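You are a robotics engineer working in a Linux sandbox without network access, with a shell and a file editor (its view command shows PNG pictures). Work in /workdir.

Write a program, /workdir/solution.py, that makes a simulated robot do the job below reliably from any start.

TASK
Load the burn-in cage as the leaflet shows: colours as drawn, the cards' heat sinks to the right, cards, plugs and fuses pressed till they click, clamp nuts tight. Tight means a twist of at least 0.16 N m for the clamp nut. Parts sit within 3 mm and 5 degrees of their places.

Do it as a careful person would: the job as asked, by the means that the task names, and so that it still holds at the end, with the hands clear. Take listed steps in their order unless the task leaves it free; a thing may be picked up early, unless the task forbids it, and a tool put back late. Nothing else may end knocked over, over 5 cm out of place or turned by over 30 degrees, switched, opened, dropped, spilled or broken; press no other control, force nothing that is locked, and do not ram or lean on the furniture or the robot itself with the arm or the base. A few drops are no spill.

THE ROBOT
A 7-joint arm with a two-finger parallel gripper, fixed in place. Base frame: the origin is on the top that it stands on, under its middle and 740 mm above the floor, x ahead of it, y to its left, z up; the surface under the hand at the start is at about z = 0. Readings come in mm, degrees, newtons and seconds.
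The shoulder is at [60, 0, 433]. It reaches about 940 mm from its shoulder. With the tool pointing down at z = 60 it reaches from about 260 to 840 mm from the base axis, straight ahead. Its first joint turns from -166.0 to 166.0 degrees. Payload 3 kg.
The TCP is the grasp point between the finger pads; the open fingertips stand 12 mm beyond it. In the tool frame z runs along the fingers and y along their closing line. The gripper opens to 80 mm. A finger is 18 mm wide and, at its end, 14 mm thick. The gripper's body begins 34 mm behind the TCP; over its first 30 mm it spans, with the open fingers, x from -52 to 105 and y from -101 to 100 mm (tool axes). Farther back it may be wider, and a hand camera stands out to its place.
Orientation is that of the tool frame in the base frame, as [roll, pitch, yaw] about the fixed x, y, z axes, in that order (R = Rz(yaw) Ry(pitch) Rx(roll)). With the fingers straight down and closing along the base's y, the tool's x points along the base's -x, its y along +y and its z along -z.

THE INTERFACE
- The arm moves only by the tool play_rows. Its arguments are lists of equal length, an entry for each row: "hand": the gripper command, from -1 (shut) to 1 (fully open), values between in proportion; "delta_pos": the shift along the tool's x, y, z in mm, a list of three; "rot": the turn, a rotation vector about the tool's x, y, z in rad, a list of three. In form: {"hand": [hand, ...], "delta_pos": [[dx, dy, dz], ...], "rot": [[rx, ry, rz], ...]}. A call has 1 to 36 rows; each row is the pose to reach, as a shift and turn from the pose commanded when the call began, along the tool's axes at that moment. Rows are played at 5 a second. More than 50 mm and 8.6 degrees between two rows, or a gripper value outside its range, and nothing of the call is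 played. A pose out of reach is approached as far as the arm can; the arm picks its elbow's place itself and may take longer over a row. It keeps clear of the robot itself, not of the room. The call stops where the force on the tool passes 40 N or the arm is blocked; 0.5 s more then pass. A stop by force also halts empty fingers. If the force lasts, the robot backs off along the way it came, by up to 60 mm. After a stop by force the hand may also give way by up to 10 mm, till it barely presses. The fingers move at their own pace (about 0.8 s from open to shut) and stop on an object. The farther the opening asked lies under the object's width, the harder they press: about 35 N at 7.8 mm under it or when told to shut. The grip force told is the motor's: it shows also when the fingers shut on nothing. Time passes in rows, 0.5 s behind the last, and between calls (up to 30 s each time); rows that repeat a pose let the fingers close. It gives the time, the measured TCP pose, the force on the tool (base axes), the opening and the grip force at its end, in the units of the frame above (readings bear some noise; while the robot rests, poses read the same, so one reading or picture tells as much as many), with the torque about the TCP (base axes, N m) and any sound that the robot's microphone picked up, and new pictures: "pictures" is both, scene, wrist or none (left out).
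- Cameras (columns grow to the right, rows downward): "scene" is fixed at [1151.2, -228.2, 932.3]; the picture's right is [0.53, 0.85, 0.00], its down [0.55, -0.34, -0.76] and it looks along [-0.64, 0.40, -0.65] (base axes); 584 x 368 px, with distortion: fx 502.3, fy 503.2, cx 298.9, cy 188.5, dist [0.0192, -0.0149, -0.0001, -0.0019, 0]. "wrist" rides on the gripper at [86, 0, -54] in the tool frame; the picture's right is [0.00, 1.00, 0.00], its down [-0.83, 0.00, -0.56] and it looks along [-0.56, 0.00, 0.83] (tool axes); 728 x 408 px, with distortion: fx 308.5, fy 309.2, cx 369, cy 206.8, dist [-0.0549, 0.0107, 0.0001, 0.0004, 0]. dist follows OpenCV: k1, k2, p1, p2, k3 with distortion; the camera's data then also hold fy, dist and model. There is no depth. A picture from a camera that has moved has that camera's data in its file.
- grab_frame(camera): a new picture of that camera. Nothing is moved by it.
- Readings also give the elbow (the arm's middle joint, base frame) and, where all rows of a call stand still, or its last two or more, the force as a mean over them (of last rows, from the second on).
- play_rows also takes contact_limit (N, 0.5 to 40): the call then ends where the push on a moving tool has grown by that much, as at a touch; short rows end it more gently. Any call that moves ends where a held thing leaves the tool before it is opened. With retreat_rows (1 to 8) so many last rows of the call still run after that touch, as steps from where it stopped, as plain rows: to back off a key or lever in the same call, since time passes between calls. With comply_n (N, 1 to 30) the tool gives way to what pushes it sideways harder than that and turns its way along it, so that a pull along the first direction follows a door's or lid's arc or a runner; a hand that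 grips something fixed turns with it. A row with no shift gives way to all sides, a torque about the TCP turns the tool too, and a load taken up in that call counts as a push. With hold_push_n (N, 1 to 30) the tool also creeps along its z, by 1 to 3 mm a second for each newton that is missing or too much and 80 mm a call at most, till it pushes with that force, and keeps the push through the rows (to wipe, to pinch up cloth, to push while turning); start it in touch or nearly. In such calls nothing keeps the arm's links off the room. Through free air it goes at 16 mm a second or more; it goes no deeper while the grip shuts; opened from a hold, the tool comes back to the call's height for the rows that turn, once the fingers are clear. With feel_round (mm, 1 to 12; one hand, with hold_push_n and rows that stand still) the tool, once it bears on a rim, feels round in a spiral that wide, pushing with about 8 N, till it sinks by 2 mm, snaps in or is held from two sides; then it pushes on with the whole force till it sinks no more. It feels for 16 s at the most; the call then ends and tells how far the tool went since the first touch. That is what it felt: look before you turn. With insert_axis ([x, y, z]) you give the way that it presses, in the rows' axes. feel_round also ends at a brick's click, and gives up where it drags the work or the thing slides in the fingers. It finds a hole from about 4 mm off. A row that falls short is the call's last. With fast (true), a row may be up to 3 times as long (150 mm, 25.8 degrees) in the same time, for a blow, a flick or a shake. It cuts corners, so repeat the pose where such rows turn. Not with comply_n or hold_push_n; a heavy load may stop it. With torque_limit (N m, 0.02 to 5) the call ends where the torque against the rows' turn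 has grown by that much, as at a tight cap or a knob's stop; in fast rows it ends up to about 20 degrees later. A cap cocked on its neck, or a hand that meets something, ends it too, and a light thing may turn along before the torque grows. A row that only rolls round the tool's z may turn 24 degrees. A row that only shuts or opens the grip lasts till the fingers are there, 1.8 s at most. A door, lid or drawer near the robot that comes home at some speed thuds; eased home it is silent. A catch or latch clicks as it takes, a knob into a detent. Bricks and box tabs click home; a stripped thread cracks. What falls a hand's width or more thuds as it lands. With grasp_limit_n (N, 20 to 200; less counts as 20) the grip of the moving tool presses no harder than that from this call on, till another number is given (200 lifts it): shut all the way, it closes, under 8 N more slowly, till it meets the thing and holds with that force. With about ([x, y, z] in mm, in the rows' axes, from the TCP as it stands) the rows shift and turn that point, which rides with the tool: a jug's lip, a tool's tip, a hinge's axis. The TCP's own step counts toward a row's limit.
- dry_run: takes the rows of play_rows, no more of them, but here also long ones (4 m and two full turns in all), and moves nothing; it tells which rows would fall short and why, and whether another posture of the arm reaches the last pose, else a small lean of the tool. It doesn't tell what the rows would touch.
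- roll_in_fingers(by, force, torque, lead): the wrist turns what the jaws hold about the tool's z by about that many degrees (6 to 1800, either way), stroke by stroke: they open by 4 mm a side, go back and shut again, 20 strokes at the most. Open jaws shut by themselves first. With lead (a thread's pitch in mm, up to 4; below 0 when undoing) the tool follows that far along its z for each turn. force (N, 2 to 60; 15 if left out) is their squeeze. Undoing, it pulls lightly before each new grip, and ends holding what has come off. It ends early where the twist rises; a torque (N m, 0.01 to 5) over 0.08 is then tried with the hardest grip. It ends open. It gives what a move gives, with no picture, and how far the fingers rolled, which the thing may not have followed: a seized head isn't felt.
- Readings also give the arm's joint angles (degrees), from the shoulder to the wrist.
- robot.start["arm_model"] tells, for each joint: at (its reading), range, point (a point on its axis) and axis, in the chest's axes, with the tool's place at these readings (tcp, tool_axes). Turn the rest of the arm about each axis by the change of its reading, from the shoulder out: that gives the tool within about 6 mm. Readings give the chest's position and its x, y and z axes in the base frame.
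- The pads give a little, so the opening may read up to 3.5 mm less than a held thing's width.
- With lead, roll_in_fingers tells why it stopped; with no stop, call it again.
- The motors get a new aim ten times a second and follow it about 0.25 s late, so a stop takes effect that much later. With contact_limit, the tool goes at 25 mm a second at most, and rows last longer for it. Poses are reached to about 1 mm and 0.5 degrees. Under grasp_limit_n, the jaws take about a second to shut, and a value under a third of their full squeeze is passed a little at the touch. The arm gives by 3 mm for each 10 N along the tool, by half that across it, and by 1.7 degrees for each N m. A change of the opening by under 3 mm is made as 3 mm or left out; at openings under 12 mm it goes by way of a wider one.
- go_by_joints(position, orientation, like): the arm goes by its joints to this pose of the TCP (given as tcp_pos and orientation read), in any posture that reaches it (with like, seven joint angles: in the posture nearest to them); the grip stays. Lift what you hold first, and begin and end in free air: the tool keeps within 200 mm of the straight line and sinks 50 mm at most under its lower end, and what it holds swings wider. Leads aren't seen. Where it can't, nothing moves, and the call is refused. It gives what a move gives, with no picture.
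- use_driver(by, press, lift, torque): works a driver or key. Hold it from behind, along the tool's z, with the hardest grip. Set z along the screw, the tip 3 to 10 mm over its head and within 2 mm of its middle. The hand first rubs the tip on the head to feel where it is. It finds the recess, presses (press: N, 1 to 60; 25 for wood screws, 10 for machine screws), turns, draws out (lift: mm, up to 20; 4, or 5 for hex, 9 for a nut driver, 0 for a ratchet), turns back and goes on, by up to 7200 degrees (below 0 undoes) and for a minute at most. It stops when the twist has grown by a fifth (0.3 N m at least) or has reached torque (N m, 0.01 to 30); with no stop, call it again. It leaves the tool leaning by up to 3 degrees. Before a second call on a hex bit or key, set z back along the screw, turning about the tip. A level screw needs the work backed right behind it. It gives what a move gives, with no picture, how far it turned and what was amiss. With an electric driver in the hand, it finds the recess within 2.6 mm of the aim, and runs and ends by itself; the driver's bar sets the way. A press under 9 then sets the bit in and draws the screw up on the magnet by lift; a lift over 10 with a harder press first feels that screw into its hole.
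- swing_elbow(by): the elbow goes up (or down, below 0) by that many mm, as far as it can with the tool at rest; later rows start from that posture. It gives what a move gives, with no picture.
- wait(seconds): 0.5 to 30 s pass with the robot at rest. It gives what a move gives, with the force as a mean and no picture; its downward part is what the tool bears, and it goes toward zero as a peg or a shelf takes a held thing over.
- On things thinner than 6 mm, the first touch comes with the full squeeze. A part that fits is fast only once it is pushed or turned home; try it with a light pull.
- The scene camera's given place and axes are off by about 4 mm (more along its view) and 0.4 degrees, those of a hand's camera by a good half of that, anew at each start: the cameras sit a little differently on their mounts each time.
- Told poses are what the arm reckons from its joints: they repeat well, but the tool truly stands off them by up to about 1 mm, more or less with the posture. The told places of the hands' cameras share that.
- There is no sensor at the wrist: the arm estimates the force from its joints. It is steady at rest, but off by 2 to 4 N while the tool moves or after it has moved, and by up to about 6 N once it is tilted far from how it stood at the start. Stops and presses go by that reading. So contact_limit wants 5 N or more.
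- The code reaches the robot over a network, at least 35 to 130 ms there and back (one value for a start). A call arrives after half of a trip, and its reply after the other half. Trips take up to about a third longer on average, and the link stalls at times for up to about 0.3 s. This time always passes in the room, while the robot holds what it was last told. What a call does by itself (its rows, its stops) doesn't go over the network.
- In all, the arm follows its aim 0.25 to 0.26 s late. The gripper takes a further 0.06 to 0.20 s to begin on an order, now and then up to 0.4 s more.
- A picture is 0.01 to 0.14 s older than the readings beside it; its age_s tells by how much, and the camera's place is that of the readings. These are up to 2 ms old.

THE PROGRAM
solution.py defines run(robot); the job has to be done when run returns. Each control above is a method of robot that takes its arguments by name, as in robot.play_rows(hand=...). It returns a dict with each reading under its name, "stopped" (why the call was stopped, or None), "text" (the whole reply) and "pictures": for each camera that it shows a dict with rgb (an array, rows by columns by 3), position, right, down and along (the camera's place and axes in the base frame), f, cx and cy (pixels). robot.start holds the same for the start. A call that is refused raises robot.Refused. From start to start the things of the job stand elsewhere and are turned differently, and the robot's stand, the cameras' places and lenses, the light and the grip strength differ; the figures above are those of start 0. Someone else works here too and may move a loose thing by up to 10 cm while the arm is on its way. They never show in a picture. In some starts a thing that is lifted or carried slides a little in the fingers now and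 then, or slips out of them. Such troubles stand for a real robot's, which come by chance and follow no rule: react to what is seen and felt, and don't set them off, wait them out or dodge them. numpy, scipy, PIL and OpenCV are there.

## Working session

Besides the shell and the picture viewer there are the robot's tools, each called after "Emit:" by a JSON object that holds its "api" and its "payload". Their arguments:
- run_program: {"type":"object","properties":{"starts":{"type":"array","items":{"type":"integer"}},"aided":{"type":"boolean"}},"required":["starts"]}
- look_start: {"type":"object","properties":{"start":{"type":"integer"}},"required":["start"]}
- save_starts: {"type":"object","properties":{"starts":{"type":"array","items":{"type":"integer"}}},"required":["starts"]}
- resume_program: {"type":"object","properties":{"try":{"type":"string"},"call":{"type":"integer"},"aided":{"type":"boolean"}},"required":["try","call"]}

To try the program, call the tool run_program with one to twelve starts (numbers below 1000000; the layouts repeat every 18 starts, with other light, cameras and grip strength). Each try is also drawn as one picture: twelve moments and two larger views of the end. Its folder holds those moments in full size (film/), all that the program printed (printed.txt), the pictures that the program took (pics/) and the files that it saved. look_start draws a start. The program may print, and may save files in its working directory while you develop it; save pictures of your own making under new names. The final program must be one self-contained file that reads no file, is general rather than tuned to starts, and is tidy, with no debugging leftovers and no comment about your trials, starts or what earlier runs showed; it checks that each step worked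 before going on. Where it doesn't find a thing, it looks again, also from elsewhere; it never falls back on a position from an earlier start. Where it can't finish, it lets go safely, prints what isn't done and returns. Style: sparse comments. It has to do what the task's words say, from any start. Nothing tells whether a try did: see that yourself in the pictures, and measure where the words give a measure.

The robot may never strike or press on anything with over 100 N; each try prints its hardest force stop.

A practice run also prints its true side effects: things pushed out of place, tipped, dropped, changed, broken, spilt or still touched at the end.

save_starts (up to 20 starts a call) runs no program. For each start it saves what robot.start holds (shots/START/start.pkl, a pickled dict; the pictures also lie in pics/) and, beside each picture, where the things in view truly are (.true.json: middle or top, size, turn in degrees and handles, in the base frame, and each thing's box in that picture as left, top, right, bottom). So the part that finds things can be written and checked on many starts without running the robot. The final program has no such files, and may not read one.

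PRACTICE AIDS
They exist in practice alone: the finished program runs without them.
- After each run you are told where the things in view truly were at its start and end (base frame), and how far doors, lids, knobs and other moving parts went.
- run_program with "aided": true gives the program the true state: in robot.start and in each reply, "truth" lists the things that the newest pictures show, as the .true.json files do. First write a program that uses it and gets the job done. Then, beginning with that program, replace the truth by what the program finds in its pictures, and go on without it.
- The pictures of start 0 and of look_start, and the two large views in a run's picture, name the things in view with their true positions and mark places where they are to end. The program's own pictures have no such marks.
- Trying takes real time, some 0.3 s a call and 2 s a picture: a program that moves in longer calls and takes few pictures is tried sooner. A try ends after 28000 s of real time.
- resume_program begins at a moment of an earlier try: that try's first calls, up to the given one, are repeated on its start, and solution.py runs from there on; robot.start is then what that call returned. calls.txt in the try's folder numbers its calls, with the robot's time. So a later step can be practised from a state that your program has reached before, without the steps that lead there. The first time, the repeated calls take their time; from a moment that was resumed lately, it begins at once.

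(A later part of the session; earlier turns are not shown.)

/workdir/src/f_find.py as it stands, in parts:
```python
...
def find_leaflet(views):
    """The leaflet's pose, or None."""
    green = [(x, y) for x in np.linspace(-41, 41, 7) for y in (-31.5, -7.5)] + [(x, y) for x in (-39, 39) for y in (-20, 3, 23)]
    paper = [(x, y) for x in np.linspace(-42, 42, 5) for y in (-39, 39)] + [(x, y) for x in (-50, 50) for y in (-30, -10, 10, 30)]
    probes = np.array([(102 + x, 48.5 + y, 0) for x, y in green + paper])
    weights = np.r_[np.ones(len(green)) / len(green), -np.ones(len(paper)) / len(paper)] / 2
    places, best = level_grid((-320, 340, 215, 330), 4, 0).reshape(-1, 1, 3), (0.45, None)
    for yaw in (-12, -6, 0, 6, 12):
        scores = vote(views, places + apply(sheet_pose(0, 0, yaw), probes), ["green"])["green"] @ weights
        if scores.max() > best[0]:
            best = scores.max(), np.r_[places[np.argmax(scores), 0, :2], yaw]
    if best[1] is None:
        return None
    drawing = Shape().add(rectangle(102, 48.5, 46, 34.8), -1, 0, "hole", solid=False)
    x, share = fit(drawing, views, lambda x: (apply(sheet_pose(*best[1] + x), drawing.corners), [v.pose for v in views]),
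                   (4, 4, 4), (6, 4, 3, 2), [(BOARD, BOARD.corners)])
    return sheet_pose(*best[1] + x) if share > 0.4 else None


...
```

```bash
cd /workdir && sed -i 's/probes), \["green"\])\["green"\] @ weights/probes), ["mat"])["mat"] @ weights/' src/f_find.py && (python3 d1.py 0 1 2 > /tmp/o1 2>&1 &  python3 d1.py 9 11 14 > /tmp/o2 2>&1; wait); cat /tmp/o1 /tmp/o2 | tr -s ' '
```

```text
start 0 leaflet [ 65. 229. -0.] 4.5 [] 2.0
 n 19 16.7
 guide [-257.7 96.2 32.9] t0 y-0 s0.80 e45; [-257.6 152. 32.9] t0 y180 s0.60 e39
 bar [259.9 70. 19.7] t0 y-0 s0.93
 card [-318.7 18.4 49.8] t1 y-180 s0.70 e5; [-353.7 18. 50. ] t0 y180 s0.63 e23; [-174.2 17.9 50. ] t0 y-0 s0.59 e22; [-174.2 17.9 50. ] t0 y-0 s0.65 e22; [-210. 18. 50.] t0 y-0 s0.55 e17; [-277. 17.7 51.8] t8 y0 s0.51 e14
 plug [225. -72.1 23. ] t0 y90 s0.78; [274.9 -9.9 22.9] t0 y90 s0.77; [ 240. -129.4 8.1] t0 y-126 s0.76; [181.1 -50.8 16. ] t0 y-70 s0.76; [161.2 -4.6 16. ] t0 y-54 s0.73; [224.7 -10.2 23. ] t0 y90 s0.69
 nut [145. 174.8 15. ] t0 y17 s0.84 e23; [268.9 172.7 14.9] t0 y14 s0.81 e24
 fuse [ 361.4 -128.8 5.1] t0 y50 s0.81; [374.8 -22.2 13.1] t0 y137 s0.76
 clutter [([-375, 177], [8, 8]), ([-376, 161], [6, 5]), ([-343, 151], [3, 13]), ([330, 86], [13, 10]), ([190, 86], [13, 9]), ([330, 54], [11, 10]), ([190, 54], [12, 9]), ([272, -11], [12, 13]), ([325, -10], [16, 6]), ([152, -12], [10, 27]), ([358, -16], [12, 29]), ([381, -34], [2, 10]), ([354, -72], [16, 7]), ([324, -72], [16, 7]), ([219, -72], [24, 8]), ([-135, -91], [3, 6])]
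start 1 leaflet [-23. 231. -0.] -0.8 ['rbyyrbrbyyrb', 'rbyyrbrbyyrb'] 1.8
 n 19 20.9
 guide [-257.9 95.7 33.1] t0 y-0 s0.71 e56; [-257.9 151.6 32.9] t0 y180 s0.57 e51
 bar [260. 70. 19.8] t0 y0 s0.91
 card [-354.1 17.6 50. ] t0 y180 s0.66 e24; [-318.2 17.8 49.9] t0 y180 s0.66 e1; [-174.1 18. 49.7] t0 y0 s0.63 e30; [-282.2 17.8 49.9] t0 y0 s0.61 e25; [-246.7 18.2 49.4] t1 y0 s0.57 e5; [-210.2 17.9 49.6] t0 y0 s0.58 e13
 plug [230.2 -95.7 15.9] t0 y-54 s0.81; [275. -72.1 22.9] t0 y90 s0.81; [186.9 -92. 15.9] t0 y12 s0.78; [239.2 32.1 15.9] t0 y-176 s0.77; [287.8 -17.4 16. ] t0 y115 s0.77; [174.9 -10. 23. ] t0 y90 s0.75
 nut [166.8 121. 14.9] t0 y6 s0.86 e24; [166.8 121. 14.9] t0 y7 s0.86 e24
 fuse [ 372.9 -101.1 13.1] t0 y132 s0.81; [412.9 -60.8 5.1] t0 y37 s0.67
 clutter [([-376, 177], [9, 9]), ([-378, 160], [6, 5]), ([329, 87], [10, 12]), ([190, 86], [11, 10]), ([330, 55], [14, 12]), ([190, 55], [14, 13]), ([293, -3], [4, 12]), ([324, -10], [17, 8]), ([354, -10], [7, 18]), ([168, -10], [8, 18]), ([274, -25], [3, 18]), ([324, -72], [16, 8]), ([266, -70], [19, 3]), ([354, -72], [17, 8]), ([275, -71], [24, 8]), ([215, -97], [13, 21])]
start 2 leaflet [-16. 245. -0.] 1.8 ['rbyyrbrbyyrb'] 2.3
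 n 19 22.0
 guide [-257.6 97.2 33.1] t0 y-0 s0.51 e54; [-257.5 153. 33. ] t0 y-180 s0.48 e45
 bar [260.6 68.8 19.9] t0 y-0 s0.79
 card [-318.7 19.6 50. ] t0 y178 s0.59 e2; [-281.8 19. 50. ] t0 y-0 s0.57 e33; [-354.2 19.4 50. ] t0 y180 s0.56 e15; [-174.4 18. 50.2] t0 y-0 s0.45 e27; [-246.8 18.1 50.8] t2 y-1 s0.44 e14; [-210.7 18.2 50.7] t1 y-0 s0.42 e23
 plug [244.2 12.3 16.1] t0 y-80 s0.68; [276.3 34.7 16. ] t0 y-89 s0.67; [225.3 -73. 23. ] t0 y90 s0.66; [ 188.4 -124. 12.5] t11 y-128 s0.65; [178.3 32.2 16. ] t0 y-141 s0.63; [268.8 -94.1 16.1] t0 y134 s0.61
 nut [280.6 110.6 15. ] t0 y2 s0.71 e23; [210.6 166.6 15. ] t0 y-1 s0.71 e23
 fuse [410.5 -86.6 5.2] t0 y87 s0.70; [410.5 -86.6 5.2] t0 y87 s0.72
 clutter [([-376, 178], [7, 8]), ([-377, 162], [4, 4]), ([330, 87], [8, 9]), ([190, 87], [8, 11]), ([331, 54], [14, 10]), ([184, 54], [16, 21]), ([162, 34], [8, 4]), ([264, 34], [10, 28]), ([355, -11], [16, 6]), ([325, -11], [16, 6]), ([222, -67], [12, 2]), ([354, -73], [16, 7]), ([324, -73], [16, 7]), ([270, -79], [6, 17]), ([232, -72], [7, 23])]
start 9 leaflet [-39. 220. -0.] -3.8 ['rbyyrbrbyyrb'] 2.0
 n 19 16.5
 guide [-258.3 96.4 33.2] t0 y-0 s0.70 e67; [-258.2 152.5 33.1] t0 y180 s0.58 e56
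 bar [260.1 69.5 19.8] t0 y-0 s0.90
 card [-354.8 18.4 50. ] t0 y180 s0.61 e11; [-318.7 18.5 50. ] t0 y180 s0.55 e9; [-280.3 18.2 52.1] t3 y0 s0.55 e22; [-246.6 18.3 50.6] t1 y1 s0.52 e28; [-174.3 18.1 50.2] t0 y0 s0.52 e27; [-211.4 18.3 50.8] t2 y1 s0.44 e18
 plug [175.2 -10.2 23. ] t0 y90 s0.76; [290.2 -90.3 16.1] t0 y65 s0.75; [275.2 -10.2 23.1] t0 y90 s0.73; [174.4 -56.7 16.1] t0 y-143 s0.71; [219.2 -50.7 16.1] t0 y-108 s0.69; [225.2 -10.1 23. ] t0 y90 s0.65
 nut [179.1 126.9 15. ] t0 y-0 s0.86 e24; [269.9 139.8 15. ] t0 y3 s0.84 e24
 fuse [ 376.3 -102.6 13.2] t0 y94 s0.80; [316.2 -5.5 13.2] t0 y79 s0.78
 clutter [([-377, 178], [7, 8]), ([-378, 162], [5, 5]), ([190, 86], [11, 9]), ([331, 84], [14, 10]), ([331, 55], [14, 10]), ([190, 54], [13, 9]), ([180, -8], [5, 5]), ([355, -10], [17, 6]), ([324, -10], [19, 8]), ([279, -9], [21, 16]), ([207, -46], [28, 11]), ([355, -72], [15, 6]), ([325, -73], [16, 6]), ([305, -98], [19, 2])]
start 11 leaflet [ 59. 241. -0.] 2.0 ['rbyyrbrbyyrb'] 2.3
 n 19 14.7
 guide [-258.1 95.5 33.2] t0 y0 s0.68 e60; [-258.3 151.5 33. ] t0 y-180 s0.55 e53
 bar [259.4 71. 20. ] t0 y0 s0.82
 card [-318.9 18. 51.3] t1 y180 s0.60 e3; [-354.5 17.1 50. ] t0 y-180 s0.59 e23; [-246.8 17.9 51.1] t1 y0 s0.57 e12; [-282.7 18. 51.5] t1 y-0 s0.55 e23; [-174.3 17.9 50.2] t0 y0 s0.55 e28; [-211.1 17.9 51. ] t1 y0 s0.47 e18
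 plug [ 279.1 -128.1 8. ] t0 y-14 s0.71; [224.6 -8.7 23.1] t0 y90 s0.70; [166.7 -79.2 16. ] t0 y-40 s0.69; [274.9 -9. 23.7] t1 y92 s0.67; [ 205. -126.2 12.9] t13 y-141 s0.66; [153.1 13.9 16.1] t0 y-113 s0.65
 nut [282.6 111.6 15. ] t0 y14 s0.81 e24; [172.6 126.5 15. ] t0 y-3 s0.80 e24
 fuse [352.5 14.5 13.1] t0 y67 s0.70; [417.2 -44.4 5.2] t0 y51 s0.57
 clutter [([-377, 176], [9, 8]), ([-378, 160], [5, 4]), ([-347, 155], [3, 5]), ([330, 86], [13, 10]), ([190, 86], [13, 9]), ([330, 56], [13, 11]), ([190, 56], [15, 10]), ([142, 25], [17, 6]), ([272, -10], [12, 14]), ([354, -8], [19, 8]), ([325, -9], [16, 6]), ([355, -70], [17, 7]), ([325, -71], [16, 6])]
start 14 leaflet [-93. 222. -0.] -1.9 ['rbyyrbrbyyrb'] 2.0
 n 19 15.5
 guide [-257.7 96.2 33. ] t0 y0 s0.74 e62; [-257.8 152.1 33. ] t0 y180 s0.58 e54
 bar [260. 69.3 19.9] t0 y-0 s0.86
 card [-318.8 18.2 49.9] t1 y180 s0.66 e9; [-353.9 18.1 50. ] t0 y-180 s0.64 e16; [-246. 18.2 49.9] t0 y-0 s0.61 e29; [-281.9 18.2 49.9] t0 y-0 s0.60 e29; [-174.2 18.1 50. ] t0 y-0 s0.56 e31; [-210. 18.1 49.9] t0 y-0 s0.51 e9
 plug [274.8 -10.5 23. ] t0 y90 s0.79; [235.1 12.8 16.1] t0 y-57 s0.78; [251.4 -68.7 16. ] t0 y149 s0.78; [153.8 -59.5 16. ] t0 y168 s0.77; [175.1 -10.3 23. ] t0 y90 s0.73; [ 270.8 -121.1 12.9] t13 y-10 s0.70
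 nut [193.2 175.6 15. ] t0 y2 s0.84 e24; [271.2 155.6 15. ] t0 y16 s0.83 e22
 fuse [318.7 19.5 13.1] t0 y161 s0.76; [301.7 -49.5 13.1] t0 y93 s0.73
 clutter [([-376, 177], [8, 9]), ([359, 178], [34, 15]), ([364, 168], [2, 9]), ([-378, 161], [4, 5]), ([330, 88], [8, 11]), ([190, 86], [11, 13]), ([190, 54], [11, 10]), ([330, 55], [11, 15]), ([173, -10], [19, 8]), ([354, -11], [7, 17]), ([324, -10], [17, 7]), ([274, -9], [15, 23]), ([257, -56], [9, 29]), ([354, -72], [17, 7]), ([324, -73], [7, 17])]
```

```bash
cd /workdir && ls && wc -l src/*.py && cat src/a_geometry.py src/b_vision.py
```

```text
d1.py
dev.py
e1.py
e2.py
e3.py
e4.py
hook.py
k1.py
kits.pkl
lib0.py
m1.py
m2.py
m3.py
m4.py
mont.py
pics
runs
shots
solution.py
src
start0
t1.py
tools.py
v
x_arm.py
   90 src/a_geometry.py
  250 src/b_vision.py
  111 src/c_body.py
  178 src/d_kit.py
  185 src/e_arm.py
  155 src/f_find.py
  178 src/g_parts.py
 1147 total
"""Loads the burn-in cage as its leaflet shows: guides, cards, plugs, fuses, bar, nuts.

Lengths are in mm, angles in degrees. Poses are 4 x 4 matrices. The kit frame lies on the
table under the middle of the cage's board: x to the right, y toward the leaflet, z up.
"""
import itertools

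import cv2
import numpy as np
from scipy.spatial.transform import Rotation

X, Y, Z = np.eye(3)


# ---------------------------------------------------------------- poses

def shift(x=0.0, y=0.0, z=0.0):
    T = np.eye(4)
    T[:3, 3] = x, y, z
    return T


def twist(vector):
    """A turn given as a rotation vector in degrees."""
    T = np.eye(4)
    T[:3, :3] = cv2.Rodrigues(np.radians(np.asarray(vector, float)))[0]
    return T


def turn(axis, degrees):
    return twist(axis * degrees)


def nudge(six):
    return shift(*six[:3]) @ twist(six[3:6])


def inverse(T):
    out = np.eye(4)
    out[:3, :3] = T[:3, :3].T
    out[:3, 3] = -T[:3, :3].T @ T[:3, 3]
    return out


def apply(T, points):
    return np.asarray(points, float) @ T[:3, :3].T + T[:3, 3]


def rotation_of(T):
    return np.degrees(Rotation.from_matrix(T[:3, :3]).as_rotvec())


def heading(vector):
    return float(np.degrees(np.arctan2(vector[1], vector[0])))


def wrap(angle, period=360.0):
    return (angle + period / 2) % period - period / 2


def unit(v):
    return v / (np.linalg.norm(v, axis=-1, keepdims=True) + 1e-12)


def norm(v):
    return float(np.linalg.norm(v))


def gap(A, B):
    """Distance and angle between two poses."""
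    return norm(A[:3, 3] - B[:3, 3]), norm(rotation_of(inverse(A) @ B))


def blend(A, B, t):
    T = A @ twist(rotation_of(inverse(A) @ B) * t)
    T[:3, 3] = A[:3, 3] + (B[:3, 3] - A[:3, 3]) * t
    return T


def tool_pose(reading):
    T = shift(*reading["tcp_pos"])
    T[:3, :3] = Rotation.from_euler("xyz", reading["orientation"], degrees=True).as_matrix()
    return T


def hand_down(point, yaw, lean=0.0):
    """Fingers down, the camera looking toward yaw; a lean above 0 lowers the camera's side."""
    return shift(*point) @ turn(Z, yaw) @ turn(Y, 180.0 - lean)


# ---------------------------------------------------------------- pictures and model fitting

class View:
    """A picture with its camera's pose in the frame that the caller works in."""

    def __init__(self, picture, pose, tool=None, opening=80.0, gain=1.0):
        self.rgb = picture["rgb"].astype(np.float32) * np.float32(gain)
        self.pose, self.tool, self.opening = pose, tool, opening
        self.focal = np.array([picture["f"], picture.get("fy", picture["f"])], float)
        self.centre = np.array([picture["cx"], picture["cy"]], float)
        self.dist = np.array(picture.get("dist", np.zeros(5)), float)
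        self.size = np.array(self.rgb.shape[1::-1])
        self.maps = {}
        self.free = np.ones(self.rgb.shape[:2], np.uint8)
        if tool is not None:
            self.hide_fingers()

    @staticmethod
    def told_pose(picture):
        u, _, v = np.linalg.svd(np.array([picture[k] for k in ("right", "down", "along")], float).T)
        T = shift(*picture["position"])
        T[:3, :3] = u @ v
        return T

    def hide_fingers(self):
        half = self.opening / 2
        pad = [(x, half + y, z) for x in (-10, 10) for y in (-1, 15.5) for z in (-8, 13)]
        shank = [(x, half + y, z) for x in (-12, 12) for y, z in ((8, -7), (16, -7), (12, -35), (28, -22), (28, -35))]
        for part, side in itertools.product((pad, shank), (1, -1)):
            uv = self.project(apply(self.tool, np.array(part) * (1, side, 1)))
            cv2.fillConvexPoly(self.free, cv2.convexHull(np.round(uv).astype(np.int32)), 0)

    def hide_box(self, B):
        pixels = np.stack(np.meshgrid(*(np.arange(1.5, n, 4) for n in self.size)), -1)
        rays, eye = self.rays(pixels) @ B[:3, :3] + 1e-9, (self.pose[:3, 3] - B[:3, 3]) @ B[:3, :3]
        near, far = (-np.sign(rays) * B[3, :3] - eye) / rays, (np.sign(rays) * B[3, :3] - eye) / rays
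        missed = (near.max(1).clip(0) > far.min(1)).reshape(pixels.shape[:2]).astype(np.uint8)
        self.free &= cv2.resize(cv2.erode(missed, None), tuple(map(int, self.size)), interpolation=cv2.INTER_NEAREST)

    def project(self, points, pose=None):
        pose = self.pose if pose is None else pose
        q = (np.asarray(points, float) - pose[:3, 3]) @ pose[:3, :3]
        x, y = (np.clip(q[..., k] / np.maximum(q[..., 2], 1.0), -2.5, 2.5) for k in (0, 1))
        k1, k2, p1, p2, k3 = self.dist
        r2 = x * x + y * y
        g = 1 + r2 * (k1 + r2 * (k2 + r2 * k3))
        u = x * g + 2 * p1 * x * y + p2 * (r2 + 2 * x * x)
        v = y * g + p1 * (r2 + 2 * y * y) + 2 * p2 * x * y
        return np.stack([u, v], -1) * self.focal + self.centre

    def rays(self, uv):
        K = np.array([[self.focal[0], 0, self.centre[0]], [0, self.focal[1], self.centre[1]], [0, 0, 1]])
        flat = cv2.undistortPoints(np.asarray(uv, float).reshape(-1, 1, 2), K, self.dist).reshape(-1, 2)
        return np.c_[flat, np.ones(len(flat))] @ self.pose[:3, :3].T

    def shows(self, uv, margin=3):
        inside = np.all((uv >= margin) & (uv <= self.size - 1 - margin), -1)
        ij = np.clip(np.round(uv), 0, self.size - 1).astype(int)
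        return inside & (self.free[ij[..., 1], ij[..., 0]] > 0)

    def map(self, tint):
        """A grey picture in which things of this tint stand out bright."""
        if tint not in self.maps:
            grey = np.ascontiguousarray(self.rgb @ np.array(CONTRASTS[tint], np.float32))
            self.maps[tint] = cv2.GaussianBlur(grey, (0, 0), 1.0) if tint in ("cream", "white") else grey
        return self.maps[tint]

    def mask(self, tint):
        """How surely each pixel has this tint, from 0 to 1."""
        if (tint, "mask") not in self.maps:
            red, green, blue = cv2.split(cv2.GaussianBlur(self.rgb, (0, 0), 0.8))
            total = red + green + blue + 20
            verdure = (green - (red + blue) / 2) / (green + 8)
            if tint in ("light", "dark"):
                small = np.clip(cv2.resize(total, None, fx=0.25, fy=0.25, interpolation=cv2.INTER_AREA) / 3, 0, 255)
                around = 3.0 * cv2.resize(cv2.medianBlur(small.astype(np.uint8), 31), total.shape[::-1])
            masks = {
                "red": lambda: ramp((red - green) / total, 0.2, 0.3),
                "yellow": lambda: ramp((green - blue) / total, 0.12, 0.2) * ramp((red - green) / total, 0, 0.03),
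                "blue": lambda: ramp((blue - red) / total, 0.14, 0.24),
                "cream": lambda: ramp((red - blue) / total, 0, 0.02) * ramp((red - blue) / total, 0.2, 0.12) * ramp(total, 130, 220),
                "light": lambda: ramp(total / around, 1.0, 1.2) * ramp(verdure, 0.1, 0.05),
                "dark": lambda: ramp(total / around, 0.9, 0.65) * ramp(verdure, 0.12, 0.07),
                "green": lambda: ramp(verdure, 0.25, 0.4),
                "mat": lambda: ramp(verdure, 0.04, 0.13)}
            self.maps[tint, "mask"] = masks["cream" if tint == "white" else tint]().astype(np.float32)
        return self.maps[tint, "mask"]


CONTRASTS = {
    "dark": (0.6, -1.0, 0.0), "green": (-0.9, 1.0, 0.0), "hole": (-0.2, -0.2, -0.2), "light": (0.4, 0.0, 0.3),
    "red": (0.8, -0.9, 0.0), "yellow": (0.45, 0.35, -0.9), "blue": (-0.45, -0.45, 0.9),
    "cream": (1.1, -0.2, -0.8), "white": (1.1, -0.2, -0.8),
}


def ramp(values, zero, one):
    return np.clip((values - zero) / (one - zero), 0, 1)


def sample(image, uv):
    uv = np.asarray(uv, np.float32)
    grid = uv.reshape(-1, uv.shape[-2], 2)
    out = cv2.remap(image, grid, None, cv2.INTER_LINEAR, borderMode=cv2.BORDER_REPLICATE)
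    return out.reshape(uv.shape[:-1] + image.shape[2:])


def rectangle(x, y, half_x, half_y):
    return [(x - half_x, y - half_y), (x + half_x, y - half_y), (x + half_x, y + half_y), (x - half_x, y + half_y)]


def circle(x, y, radius, sides=12):
    return [(x + radius * np.cos(a), y + radius * np.sin(a)) for a in np.arange(sides) * 2 * np.pi / sides]


class Shape:
    """Convex prisms whose faces carry the name of the contrast that they show in."""

    def __init__(self):
        self.corners = np.zeros((0, 3))
        self.faces, self.tints, self.edges, self.solids, self.roundings = [], [], [], [], []

    def add(self, outline, z0, z1, top=None, sides=None, bottom=None, solid=True, pose=np.eye(4), rounding=0.0):
        n, c, f = len(outline), len(self.corners), len(self.faces)
        points = [(x, y, z) for z in (z0, z1) for x, y in outline]
        self.corners = np.vstack([self.corners, apply(pose, points)])
        for i in range(n):
            j = (i + 1) % n
            self.faces.append((c + i, c + j, c + n + j))
            self.edges += [(c + i, c + j, f + i, f + n + 1), (c + n + i, c + n + j, f + i, f + n),
                           (c + j, c + n + j, f + i, f + j)]
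        self.faces += [(c + n, c + n + 1, c + n + 2), (c + 2, c + 1, c)]
        self.tints += [sides] * n + [top, bottom]
        self.roundings += [rounding] * (n + 2)
        if solid:
            self.solids.append(slice(f, f + n + 2))
        return self

    def planes(self, corners):
        a, b, c = corners[np.array(self.faces).T]
        normals = unit(np.cross(b - a, c - a))
        return normals, np.sum(normals * a, 1)

    def hides(self, corners, points, eye):
        normals, offsets = self.planes(corners)
        hidden = np.zeros(len(points), bool)
        for part in self.solids:
            depth = offsets[part] - 0.15 - points @ normals[part].T
            rate = (eye - points) @ normals[part].T
            t = depth / np.where(np.abs(rate) < 1e-9, 1e-9, rate)
            enter = np.where(rate < 0, t, 0).max(1).clip(0)
            hidden |= enter < np.where(rate >= 0, t, 1).min(1).clip(None, 1)
        return hidden

    def outline(self, corners, view, eye_pose, spacing):
        """Points on the borders of the tinted faces that face the camera."""
        eye = eye_pose[:3, 3]
        normals, offsets = self.planes(corners)
        facing = normals @ eye - offsets > 0
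        pixels = view.project(corners, eye_pose)
        found = []
        for i, j, f, g in self.edges:
            for a, b in ((f, g), (g, f)):
                if facing[a] and self.tints[a] and not (facing[b] and self.tints[b] == self.tints[a]):
                    count = int(np.clip(norm(pixels[i] - pixels[j]) / spacing, 1, 40))
                    out = unit(normals[b] - normals[a] * (normals[a] @ normals[b]))
                    inset = 0 * out
                    if self.roundings[a] and not facing[b]:
                        both = normals[a] + normals[b]
                        side = unit(np.cross(corners[j] - corners[i], corners[i] - eye))
                        inset = self.roundings[a] * (side * np.sign(side @ both) - both)
                    found += [(i, j, t, out, inset, self.tints[a]) for t in (np.arange(count) + 1) / (count + 1)]
        return [np.array(column) for column in zip(*found)]


class Edges:
    """The model's border points in one view, matched with the picture's edges."""

    def __init__(self, shape, corners, view, eye_pose, reach, blockers=(), spacing=4.0):
        self.view, self.expected, self.count = view, 0, 0
        found = shape.outline(corners, view, eye_pose, spacing)
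        if not found:
            return
        self.i, self.j, self.t, out, self.inset, tint = found
        points = self.points(corners)
        uv = view.project(points, eye_pose)
        along = unit(view.project(points + 0.3 * unit(corners[self.j] - corners[self.i]), eye_pose) - uv)
        normal = along[:, ::-1] * (1, -1)
        normal *= np.sign(np.sum(normal * (view.project(points + 0.3 * out, eye_pose) - uv), 1))[:, None]
        seen = view.shows(uv + 2 * normal) & view.shows(uv - 2 * normal)
        for other, its_corners in [(shape, corners), *blockers]:
            seen &= ~other.hides(its_corners, points - self.inset, eye_pose[:3, 3])
        steps = np.arange(-reach - 1.5, reach + 1.6, 0.5)
        lines = uv[:, None] + steps[:, None] * normal[:, None]
        fall = np.zeros((len(uv), len(steps) - 4), np.float32)
        for name in set(tint):
            mine, plain = tint == name, name == "any" or name == "white" and reach <= 3
            image = view.rgb if plain else view.map(name)
            profile = sum(sample(image, lines[mine] + s * along[mine, None]) for s in (-1, 0, 1)) / 3
            change = profile[:, :-4] - profile[:, 4:]
            fall[mine] = np.linalg.norm(change, axis=-1) / 2.5 if plain else change
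        seen &= (tint != "any") | (reach <= 4)
        steps, rows = steps[2:-2], np.arange(len(uv))
        peaks = (fall[:, 1:-1] >= fall[:, :-2]) & (fall[:, 1:-1] > fall[:, 2:])
        best = np.argmax(peaks * fall[:, 1:-1] / (1 + (steps[1:-1] / reach) ** 2), 1) + 1
        a, b, c = (fall[rows, best + k] for k in (-1, 0, 1))
        offset = steps[best] + 0.25 * np.clip((a - c) / np.minimum(a - 2 * b + c, -1e-6), -1, 1)
        keep = seen & peaks[rows, best - 1] & (b > 4)
        self.expected, self.count = int(seen.sum()), int(keep.sum())
        self.i, self.j, self.t, self.inset, self.normal = (a[keep] for a in (self.i, self.j, self.t, self.inset, normal))
        self.target = (uv + offset[:, None] * normal)[keep]
        self.weight = np.clip(b[keep] / 18, 0, 1)

    def points(self, corners):
        return corners[self.i] + self.t[:, None] * (corners[self.j] - corners[self.i]) + self.inset

    def misses(self, corners, eye_pose):
        return np.sum((self.view.project(self.points(corners), eye_pose) - self.target) * self.normal, 1)


def fit(shape, views, state, spread, reaches, blockers=()):
    """Fits numbers x, which are about 0 within spread, to the views' edges.

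    state(x) gives the shape's corners and the views' camera poses. Returns x and the share of
    the model's visible border that lies on an edge.
    """
    spread = np.asarray(spread, float)
    x, share = np.zeros(len(spread)), 0.0
    for reach in reaches:
        corners, eyes = state(x)
        matches = [Edges(shape, corners, v, eye, reach, blockers) for v, eye in zip(views, eyes)]
        if sum(m.count for m in matches) < 8:
            return x, 0.0

        def misses(x):
            corners, eyes = state(x)
            return np.concatenate([m.misses(corners, eye) for m, eye in zip(matches, eyes) if m.count])

        strength = np.concatenate([m.weight for m in matches if m.count])
        r = misses(x)
        J = np.stack([(misses(x + 0.01 * e) - r) / 0.01 for e in np.eye(len(x))], 1)
        step = np.zeros(len(x))
        for scale in np.geomspace(reach, max(0.15 * reach, 0.5), 5):
            w = strength / (1 + ((r + J @ step) / scale) ** 2) ** 2 / max(1.0, scale)
            step = -np.linalg.solve((J.T * w) @ J + np.diag(spread ** -2), (J.T * w) @ r + x / spread ** 2)
        x = x + step
        share = float(np.sum(np.abs(r + J @ step) < 1.0) / max(sum(m.expected for m in matches), 1))
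    return x, share
```

```bash
cd /workdir && cat src/c_body.py src/d_kit.py
```

```text
# ---------------------------------------------------------------- the arm's kinematics and room

LINKS = [(0, 0, 0), (0, 0, -90), (0, 316, 90), (82.5, 0, 90), (-82.5, 384, -90), (0, 0, 90), (88, 0, 90)]
TOOL = shift(z=207.0) @ turn(Z, 135.0)
READ_SIGN = np.array([1, 1, 1, -1, 1, -1, 1])
READ_ZERO = np.array([0, 0, 0, 0, 0, 180, 45])
LINK_BOXES = [(1, (-55, -194, -55), (55, 55, 115)), (2, (-55, -55, -121), (130, 105, 55)),
              (3, (-130, -55, -55), (55, 120, 105)), (4, (-55, -55, -265), (55, 75, -130)),
              (4, (-50, 30, -150), (50, 128, 52)), (5, (-48, -51, -44), (132, 80, 56))]


def link_frames(joints):
    """The frames of the seven joints and of the tool, from the shoulder, for joint readings."""
    T, frames = np.eye(4), []
    for (a, d, alpha), q in zip(LINKS, np.radians(READ_ZERO + READ_SIGN * np.asarray(joints))):
        c, s, ca, sa = np.cos(q), np.sin(q), np.cos(np.radians(alpha)), np.sin(np.radians(alpha))
        T = T @ np.array([[c, -s, 0, a], [s * ca, c * ca, -sa, -sa * d], [s * sa, c * sa, ca, ca * d], [0, 0, 0, 1]])
        frames.append(T)
    return frames + [T @ TOOL]


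def postures(tool, limits, step=1.0):
    """Joint readings that reach a tool pose given from the shoulder, swept over the last joint."""
    last = tool @ inverse(TOOL)
    q7 = np.radians(READ_ZERO[6] + np.arange(limits[6, 0], limits[6, 1], step))
    x6 = np.outer(np.cos(q7), last[:3, 0]) - np.outer(np.sin(q7), last[:3, 1])
    y6 = np.tile(-last[:3, 2], (len(q7), 1))
    z6 = np.cross(x6, y6)
    wrist = last[:3, 3] - 88 * x6
    upper, fore, span = np.hypot(316, 82.5), np.hypot(384, 82.5), np.linalg.norm(wrist, axis=1)
    found = []
    with np.errstate(invalid="ignore"):
        bend = np.arccos((upper ** 2 + fore ** 2 - span ** 2) / (2 * upper * fore))
        q4 = np.arctan2(316, 82.5) + np.arctan2(384, 82.5) + bend - 2 * np.pi
        slant = np.arccos((fore ** 2 + span ** 2 - upper ** 2) / (2 * fore * span)) + np.arctan2(82.5, 384)
        wx, wy = np.sum(wrist * x6, 1), np.sum(wrist * y6, 1)
        for side in (1, -1):
            q6 = np.arctan2(wx, wy) + side * np.arccos(span * np.cos(slant) / np.hypot(wx, wy))
            z5 = np.sin(q6)[:, None] * x6 + np.cos(q6)[:, None] * y6
            x5 = np.cos(q6)[:, None] * x6 - np.sin(q6)[:, None] * y6
            x4 = unit(z5 * np.sum(wrist * z5, 1)[:, None] - wrist)
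            z4 = np.cross(x4, z5)
            q5 = np.arctan2(-np.sum(x5 * z4, 1), np.sum(x5 * x4, 1))
            z3 = np.sin(q4)[:, None] * x4 + np.cos(q4)[:, None] * z5
            x3 = np.cos(q4)[:, None] * x4 - np.sin(q4)[:, None] * z5
            for flip in (1, -1):
                q1, q2 = np.arctan2(flip * z3[:, 1], flip * z3[:, 0]), flip * np.arccos(z3[:, 2])
                z2 = np.c_[-np.sin(q1), np.cos(q1), 0 * q1]
                q3 = np.arctan2(np.sum(x3 * z2, 1), np.sum(x3 * np.cross(z2, z3), 1))
                found.append(np.degrees(np.c_[q1, q2, q3, q4, q5, q6, q7]))
        joints = (np.vstack(found) - READ_ZERO) * READ_SIGN
        joints[:, 5] = wrap(joints[:, 5])
        return joints[np.all((joints >= limits[:, 0]) & (joints <= limits[:, 1]), 1)]


def box(low, high, pose=np.eye(4)):
    """A box as its pose with the half sizes in the last row."""
    low, high = np.array(low, float), np.array(high, float)
    B = pose @ shift(*(low + high) / 2)
    B[3, :3] = np.abs(high - low) / 2
    return B


def carry(T, boxes):
    boxes = np.array(boxes, float).reshape(-1, 4, 4)
    out = boxes.copy()
    out[:, :3] = T[:3, :3] @ boxes[:, :3]
    out[:, :3, 3] += T[:3, 3]
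    return out


def clearance(first, second):
    """The least distance between two sets of boxes, by separating axes."""
    if not len(first) or not len(second):
        return 999.0
    A, B = first[:, None], second[None]
    R = np.swapaxes(A[..., :3, :3], -1, -2) @ B[..., :3, :3]
    t = np.einsum("...ji,...j->...i", A[..., :3, :3], B[..., :3, 3] - A[..., :3, 3])
    a, b = np.broadcast_arrays(A[..., 3, :3], B[..., 3, :3])
    S = np.abs(R)
    along_a = np.abs(t) - a - np.einsum("...ij,...j->...i", S, b)
    along_b = np.abs(np.einsum("...ij,...i->...j", R, t)) - b - np.einsum("...ij,...i->...j", S, a)
    apart = np.maximum(along_a.max(-1), along_b.max(-1))
    near = apart < 40
    if near.any():
        R, S, t, a, b = R[near], S[near], t[near], a[near], b[near]
        p, q = [1, 2, 0], [2, 0, 1]
        across = (np.abs(t[:, q, None] * R[:, p] - t[:, p, None] * R[:, q])
                  - a[:, p, None] * S[:, q] - a[:, q, None] * S[:, p]
                  - b[:, None, p] * S[:, :, q] - b[:, None, q] * S[:, :, p] - 1e-3)
        apart[near] = np.maximum(apart[near], (across / np.sqrt(np.maximum(1 - R * R, 1e-4))).max((1, 2)))
    return float(apart.min())


def finger_boxes(opening):
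    h = opening / 2
    parts = [((-9, h, -7), (9, h + 14.5, 10)), ((-7, h, 10), (7, h + 14.5, 12)),
             ((-10, h + 8, -15), (10, h + 21, -7)), ((-11, h + 12, -35), (11, h + 27, -15))]
    return np.array([box(np.multiply(low, (1, s, 1)), np.multiply(high, (1, s, 1))) for low, high in parts for s in (1, -1)])


HAND_BOXES = np.array([
    box((-19, -101, -44), (19, 101, -34)), box((-23, -103, -70), (23, 103, -44)), box((-29, -103, -118), (29, 103, -70)),
    box((-53, -17, -84), (-23, 17, -45)), box((-14, -14, -14), (14, 14, 14), shift(95, 0, -67) @ turn(Y, -34)),
    box((25, -7, -103), (85, 7, -70)), box((-46, -96, -165), (46, 96, -115))])


def arm_boxes(frames):
    return np.array([box(low, high, frames[k]) for k, low, high in LINK_BOXES])




# ---------------------------------------------------------------- the kit

COLOURS = ("red", "yellow", "blue")
SLOTS = 32.0 * (np.arange(6) - 2.5)
MAT, BOARD_EDGE = (-390.0, 390.0, -110.0, 190.0), (-123.0, 123.0, -93.0, 93.0)
MAT_Z, BOARD_Z, SOCKET_Z, PIN_Z, STUD_Z = 8.0, 32.4, 41.3, 53.0, 131.0
CARD_Y, PLUG_Y, FUSE_Y, GUIDE_YS = 37.0, -40.0, -75.0, (-5.0, 79.0)
FUSE_XS, POST_XS = (-45.3, 45.3), (-108.0, 108.0)

BOARD = Shape().add(rectangle(0, 0, 123, 93), MAT_Z, 31).add(rectangle(0, 0, 120, 90), 30, BOARD_Z, "green")
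for _x in SLOTS:
    BOARD.add(rectangle(_x, PLUG_Y, 10.4, 14.4), BOARD_Z, SOCKET_Z, "dark", "dark")
    BOARD.add(rectangle(_x, CARD_Y, 4.5, 26.9), BOARD_Z, SOCKET_Z, "dark", "dark")
for _x in POST_XS:
    BOARD.add(circle(_x, CARD_Y, 6.5, 6), BOARD_Z, STUD_Z)

GROUND_BOXES = np.array([box((-1500, -1500, -100), (1500, 1500, 0)), box((MAT[0], MAT[2], -1), (MAT[1], MAT[3], MAT_Z))])
CAGE_BOXES = np.array(
    [box((-124, -94, 0), (124, 94, BOARD_Z)), box((-91, -55, 0), (91, -25, SOCKET_Z)), box((-85, 10, 0), (85, 64, SOCKET_Z))]
    + [box((x - 23, FUSE_Y - 8.5, 0), (x + 23, FUSE_Y + 8.5, SOCKET_Z)) for x in FUSE_XS]
    + [box((x - 7, CARD_Y - 7, 0), (x + 7, CARD_Y + 7, 114)) for x in POST_XS]
    + [box((x - 3, CARD_Y - 3, 0), (x + 3, CARD_Y + 3, STUD_Z)) for x in POST_XS]
    + [box((x - 3, y - 3, 0), (x + 3, y + 3, PIN_Z)) for x in (-104, 104) for y in GUIDE_YS])

# The robot's plate and the pole on it, and its foot and column, in the base frame.
STAND_BOXES = np.array([box((-208, -128, 60), (153, 223, 101)), box((-198, 120, 100), (-110, 210, 125)),
                        box((-186, 133, 100), (-122, 197, 1100)), box((-125, -125, 0), (125, 125, 60))])
TRUNK_BOXES = np.array([box((-100, -100, 100), (135, 100, 240)), box((-10, -75, 240), (130, 75, 490))])


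def inside(points, window):
    """How far points lie inside a window (x0, x1, y0, y1)."""
    x, y = points[..., 0], points[..., 1]
    return np.minimum(np.minimum(x - window[0], window[1] - x), np.minimum(y - window[2], window[3] - y))


def ground(points, blur=0.1):
    return MAT_Z * ramp(inside(points, MAT), -blur, blur) + (BOARD_Z - MAT_Z) * ramp(inside(points, BOARD_EDGE), -blur, blur)


def leaflet_boxes(sheet, half_width=215.0, front=3.0):
    """The leaflet on its stand; the sheet's frame has x along its foot and y up its face."""
    return np.array([box((-half_width, 0, -150), (half_width, 302, front), sheet)])


def rest(height, axis=X, angle=0):
    """A part's pose over the point of the ground under its middle."""
    return shift(z=height) @ turn(axis, angle)


class Grip:
    """A way to hold a part: the tool's pose in the part's frame and the width between the pads."""

    def __init__(self, pose, width, cost, final):
        self.pose, self.width, self.cost, self.final = pose, width, cost, final


def grips(point, closing, width, down, leans, depth, cost=0.0, final=True):
    """Grips whose pads cover a point, with the fingertips that much deeper along down."""
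    found = []
    for side, lean in itertools.product((1, -1), leans):
        along = apply(turn(closing, lean), down)
        pose = shift(*np.add(point, down * depth) - 12 * along)
        pose[:3, :3] = np.c_[np.cross(side * closing, along), side * closing, along]
        found.append(Grip(pose, width, cost + (lean / 20) ** 2 * (1 if final else 0.3), final))
    return found


def both_ways(*angles):
    return [0] + [sign * angle for angle in angles for sign in (1, -1)]


class Kind:
    """A sort of part, told in its own frame, which has the kit's axes when the part is seated.

    same: turns that change nothing. flip: a turn that only the marks (tint, points) tell.
    clear: its height over the seat when it is just clear of the cage. proud: that height
    when it is set in but not yet pressed or screwed home.
    """

    def __init__(self, name, shape, boxes, rests, grips, same=(), flip=None, marks=None, clear=0.0, proud=0.0, colour=None):
        self.name, self.shape, self.rests, self.grips, self.colour = name, shape, rests, grips, colour
        self.boxes = np.array([box(low, high) for low, high in boxes])
        self.same, self.flip, self.marks, self.clear, self.proud = [np.eye(4), *same], flip, marks, clear, proud
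        self.label = f"{colour} {name}" if colour else name


class Part:
    def __init__(self, kind, pose, score=1.0):
        self.kind, self.pose, self.score, self.seated = kind, pose, score, False

    @property
    def blocker(self):
        return self.kind.shape, apply(self.pose, self.kind.shape.corners)

    @property
    def boxes(self):
        return carry(self.pose, self.kind.boxes)


def guide_kind():
    shape = Shape().add(rectangle(0, 0, 112, 6), -25, 25, "light")
    for x in (-104, 104):
        shape.add(circle(x, 0, 3), 24, 25, "hole", solid=False)
    for x in SLOTS:
        shape.add(rectangle(x, 3.6, 3.5, 2.4), 24, 25, "hole", solid=False)
    ways = grips((0, 0, 19), Y, 12, -Z, both_ways(10, 20), 8) + grips((0, 0, 20), Y, 12, -Z, both_ways(10, 20), 4.5, 1)
    marks = "hole", [(x + dx, y, 25.2) for x in SLOTS for dx in (-1.5, 1.5) for y in (2.5, 4.5)]
    return Kind("guide", shape, [((-112, -6, -25), (112, 6, 25))], [rest(25)], ways, flip=turn(Z, 180), marks=marks, clear=21)


def card_kind(colour):
    shape = Shape().add(rectangle(0, 0, 6, 20), 24, 40, colour, colour, rounding=1.5)
    shape.add(rectangle(0, 0, 0.8, 40), -30, 30, None, "any").add(rectangle(0, 0, 0.8, 25), -40, -30)
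    shape.add(rectangle(5, -8.5, 4, 12.5), -18, 10, solid=False)
    boxes = [((-6, -20, 24), (6, 20, 40)), ((-1, -40, -30), (1, 40, 30)), ((-1, -25, -40), (1, 25, -30)), ((0, -25, -22), (10, 30, 12))]
    ways = grips((0, 0, 33), X, 12, -Z, both_ways(12), 6) + grips((0, 0, 36), Y, 40, -Z, both_ways(12, 22, 32, 42), 4.5, 3)
    for y in (0, -9, 9):
        ways += grips((0, y, 35), X, 12, -Z, both_ways(12, 22), 4, 0.5 + abs(y) / 9)
    marks = "light", [(9.2, y, z) for y in np.linspace(-18, 1, 6) for z in (-10, -3, 4, 8)]
    return Kind("card", shape, boxes, [rest(42)], ways, flip=turn(Z, 180), marks=marks, clear=39, proud=5.5, colour=colour)


def plug_kind(colour):
    shape = Shape().add(rectangle(0, 0, 8, 12), 5, 15, colour, colour, rounding=1.2)
    shape.add(rectangle(0, 0, 8, 12), -15, 5, None, "white", "white", rounding=1.2)
    ways = grips((0, 0, 11), X, 16, -Z, [0, 8, 14, 20, 26], 3.5)
    ways += grips((0, 0, 9), Y, 24, -Z, [0, 15], 5, 0.5, False) + grips((0, 0, -9), Y, 24, Z, [0], 5, 0.5, False)
    ways += grips((2, 0, 0), Y, 24, -X, both_ways(15), 5, 0, False) + grips((0, 5, 0), X, 16, -Y, both_ways(15), 5, 0, False)
    ways += grips((3, 0, 8), Y, 24, -X, [-33, -40, -45, -50], 4.5, 0, False) + grips((3, 0, -8), Y, 24, -X, [40, 50], 4.5, 0, False)
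    ways += grips((0, 6, 8), X, 16, -Y, [35, 45, 52], 5, 0, False)
    return Kind("plug", shape, [((-8, -12, -15), (8, 12, 15))], [rest(15), rest(8, Y, 90), rest(12, X, 90)], ways,
                [turn(Z, 180)], clear=8, proud=4, colour=colour)


def fuse_kind():
    shape = Shape().add(circle(0, 0, 5), -12, 12, None, "cream", pose=turn(Y, 90))
    for z in (-19, 12):
        shape.add(circle(0, 0, 5.15), z, z + 7, pose=turn(Y, 90))
    ways = grips((0, 0, 0), X, 38, -Z, both_ways(10), 1.5)
    for x in (0, -9, 9):
        ways += grips((x, 0, 0), Y, 10, -Z, [0], 3.2, abs(x) / 9, False)
    return Kind("fuse", shape, [((-19, -5.1, -5.1), (19, 5.1, 5.1))], [rest(5.15)], ways, [turn(Z, 180)], clear=8, proud=5)


def bar_kind():
    shape = Shape().add(rectangle(0, 0, 120, 9), -4, 4, "light")
    for x in POST_XS:
        shape.add(circle(x, 0, 3.5), 3, 4, "hole", solid=False)
    ways = []
    for x in (0, -25, 25, -50, 50):
        ways += grips((x, 0, 0.5), Y, 18, -Z, both_ways(8) if x else [0], 3.3, abs(x) / 12)
    return Kind("bar", shape, [((-120, -9, -4), (120, 9, 4))], [rest(12), rest(4)], ways, [turn(Z, 180)], clear=17)


def nut_kind():
    shape = Shape().add(circle(0, 0, 12), -3, 7, "dark", "dark", "dark").add(circle(0, 0, 2.9), 6, 7, "hole", solid=False)
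    shape.add(circle(0, 0, 6.5), -7, -3, None, "yellow", "yellow")
    flat = apply(turn(Z, 15), X)
    ways = grips((0, 0, 3), flat, 23.2, -Z, [0], 4.5)[:1] + grips((0, 0, 3), flat, 23.2, -Z, [15, 30, 45, 90, 135, 180], 4, 0, False)
    marks = "yellow", [(x, y, -7.2) for x, y in circle(0, 0, 4.7)]
    return Kind("nut", shape, [((-11, -11, -3), (11, 11, 7)), ((-6, -6, -7), (6, 6, -3))], [rest(7), rest(12, X, 90)], ways,
                [turn(Z, a) for a in range(30, 360, 30)], shift(z=4) @ turn(X, 180), marks, clear=9, proud=7)


GUIDE, FUSE, BAR, NUT = guide_kind(), fuse_kind(), bar_kind(), nut_kind()
CARDS, PLUGS = {c: card_kind(c) for c in COLOURS}, {c: plug_kind(c) for c in COLOURS}


def seats(card_colours, plug_colours):
    """The leaflet's steps in their order: a kind of part and its place."""
    steps = [(GUIDE, shift(0, y, 57.4) @ turn(Z, yaw)) for y, yaw in zip(GUIDE_YS, (0, 180))]
    steps += [(CARDS[c], shift(x, CARD_Y, 74)) for c, x in zip(card_colours, SLOTS)]
    steps += [(PLUGS[c], shift(x, PLUG_Y, 49)) for c, x in zip(plug_colours, SLOTS)]
    steps += [(FUSE, shift(x, FUSE_Y, 39.4)) for x in FUSE_XS]
    return steps + [(BAR, shift(0, CARD_Y, 118))] + [(NUT, shift(x, CARD_Y, 129)) for x in POST_XS]
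```

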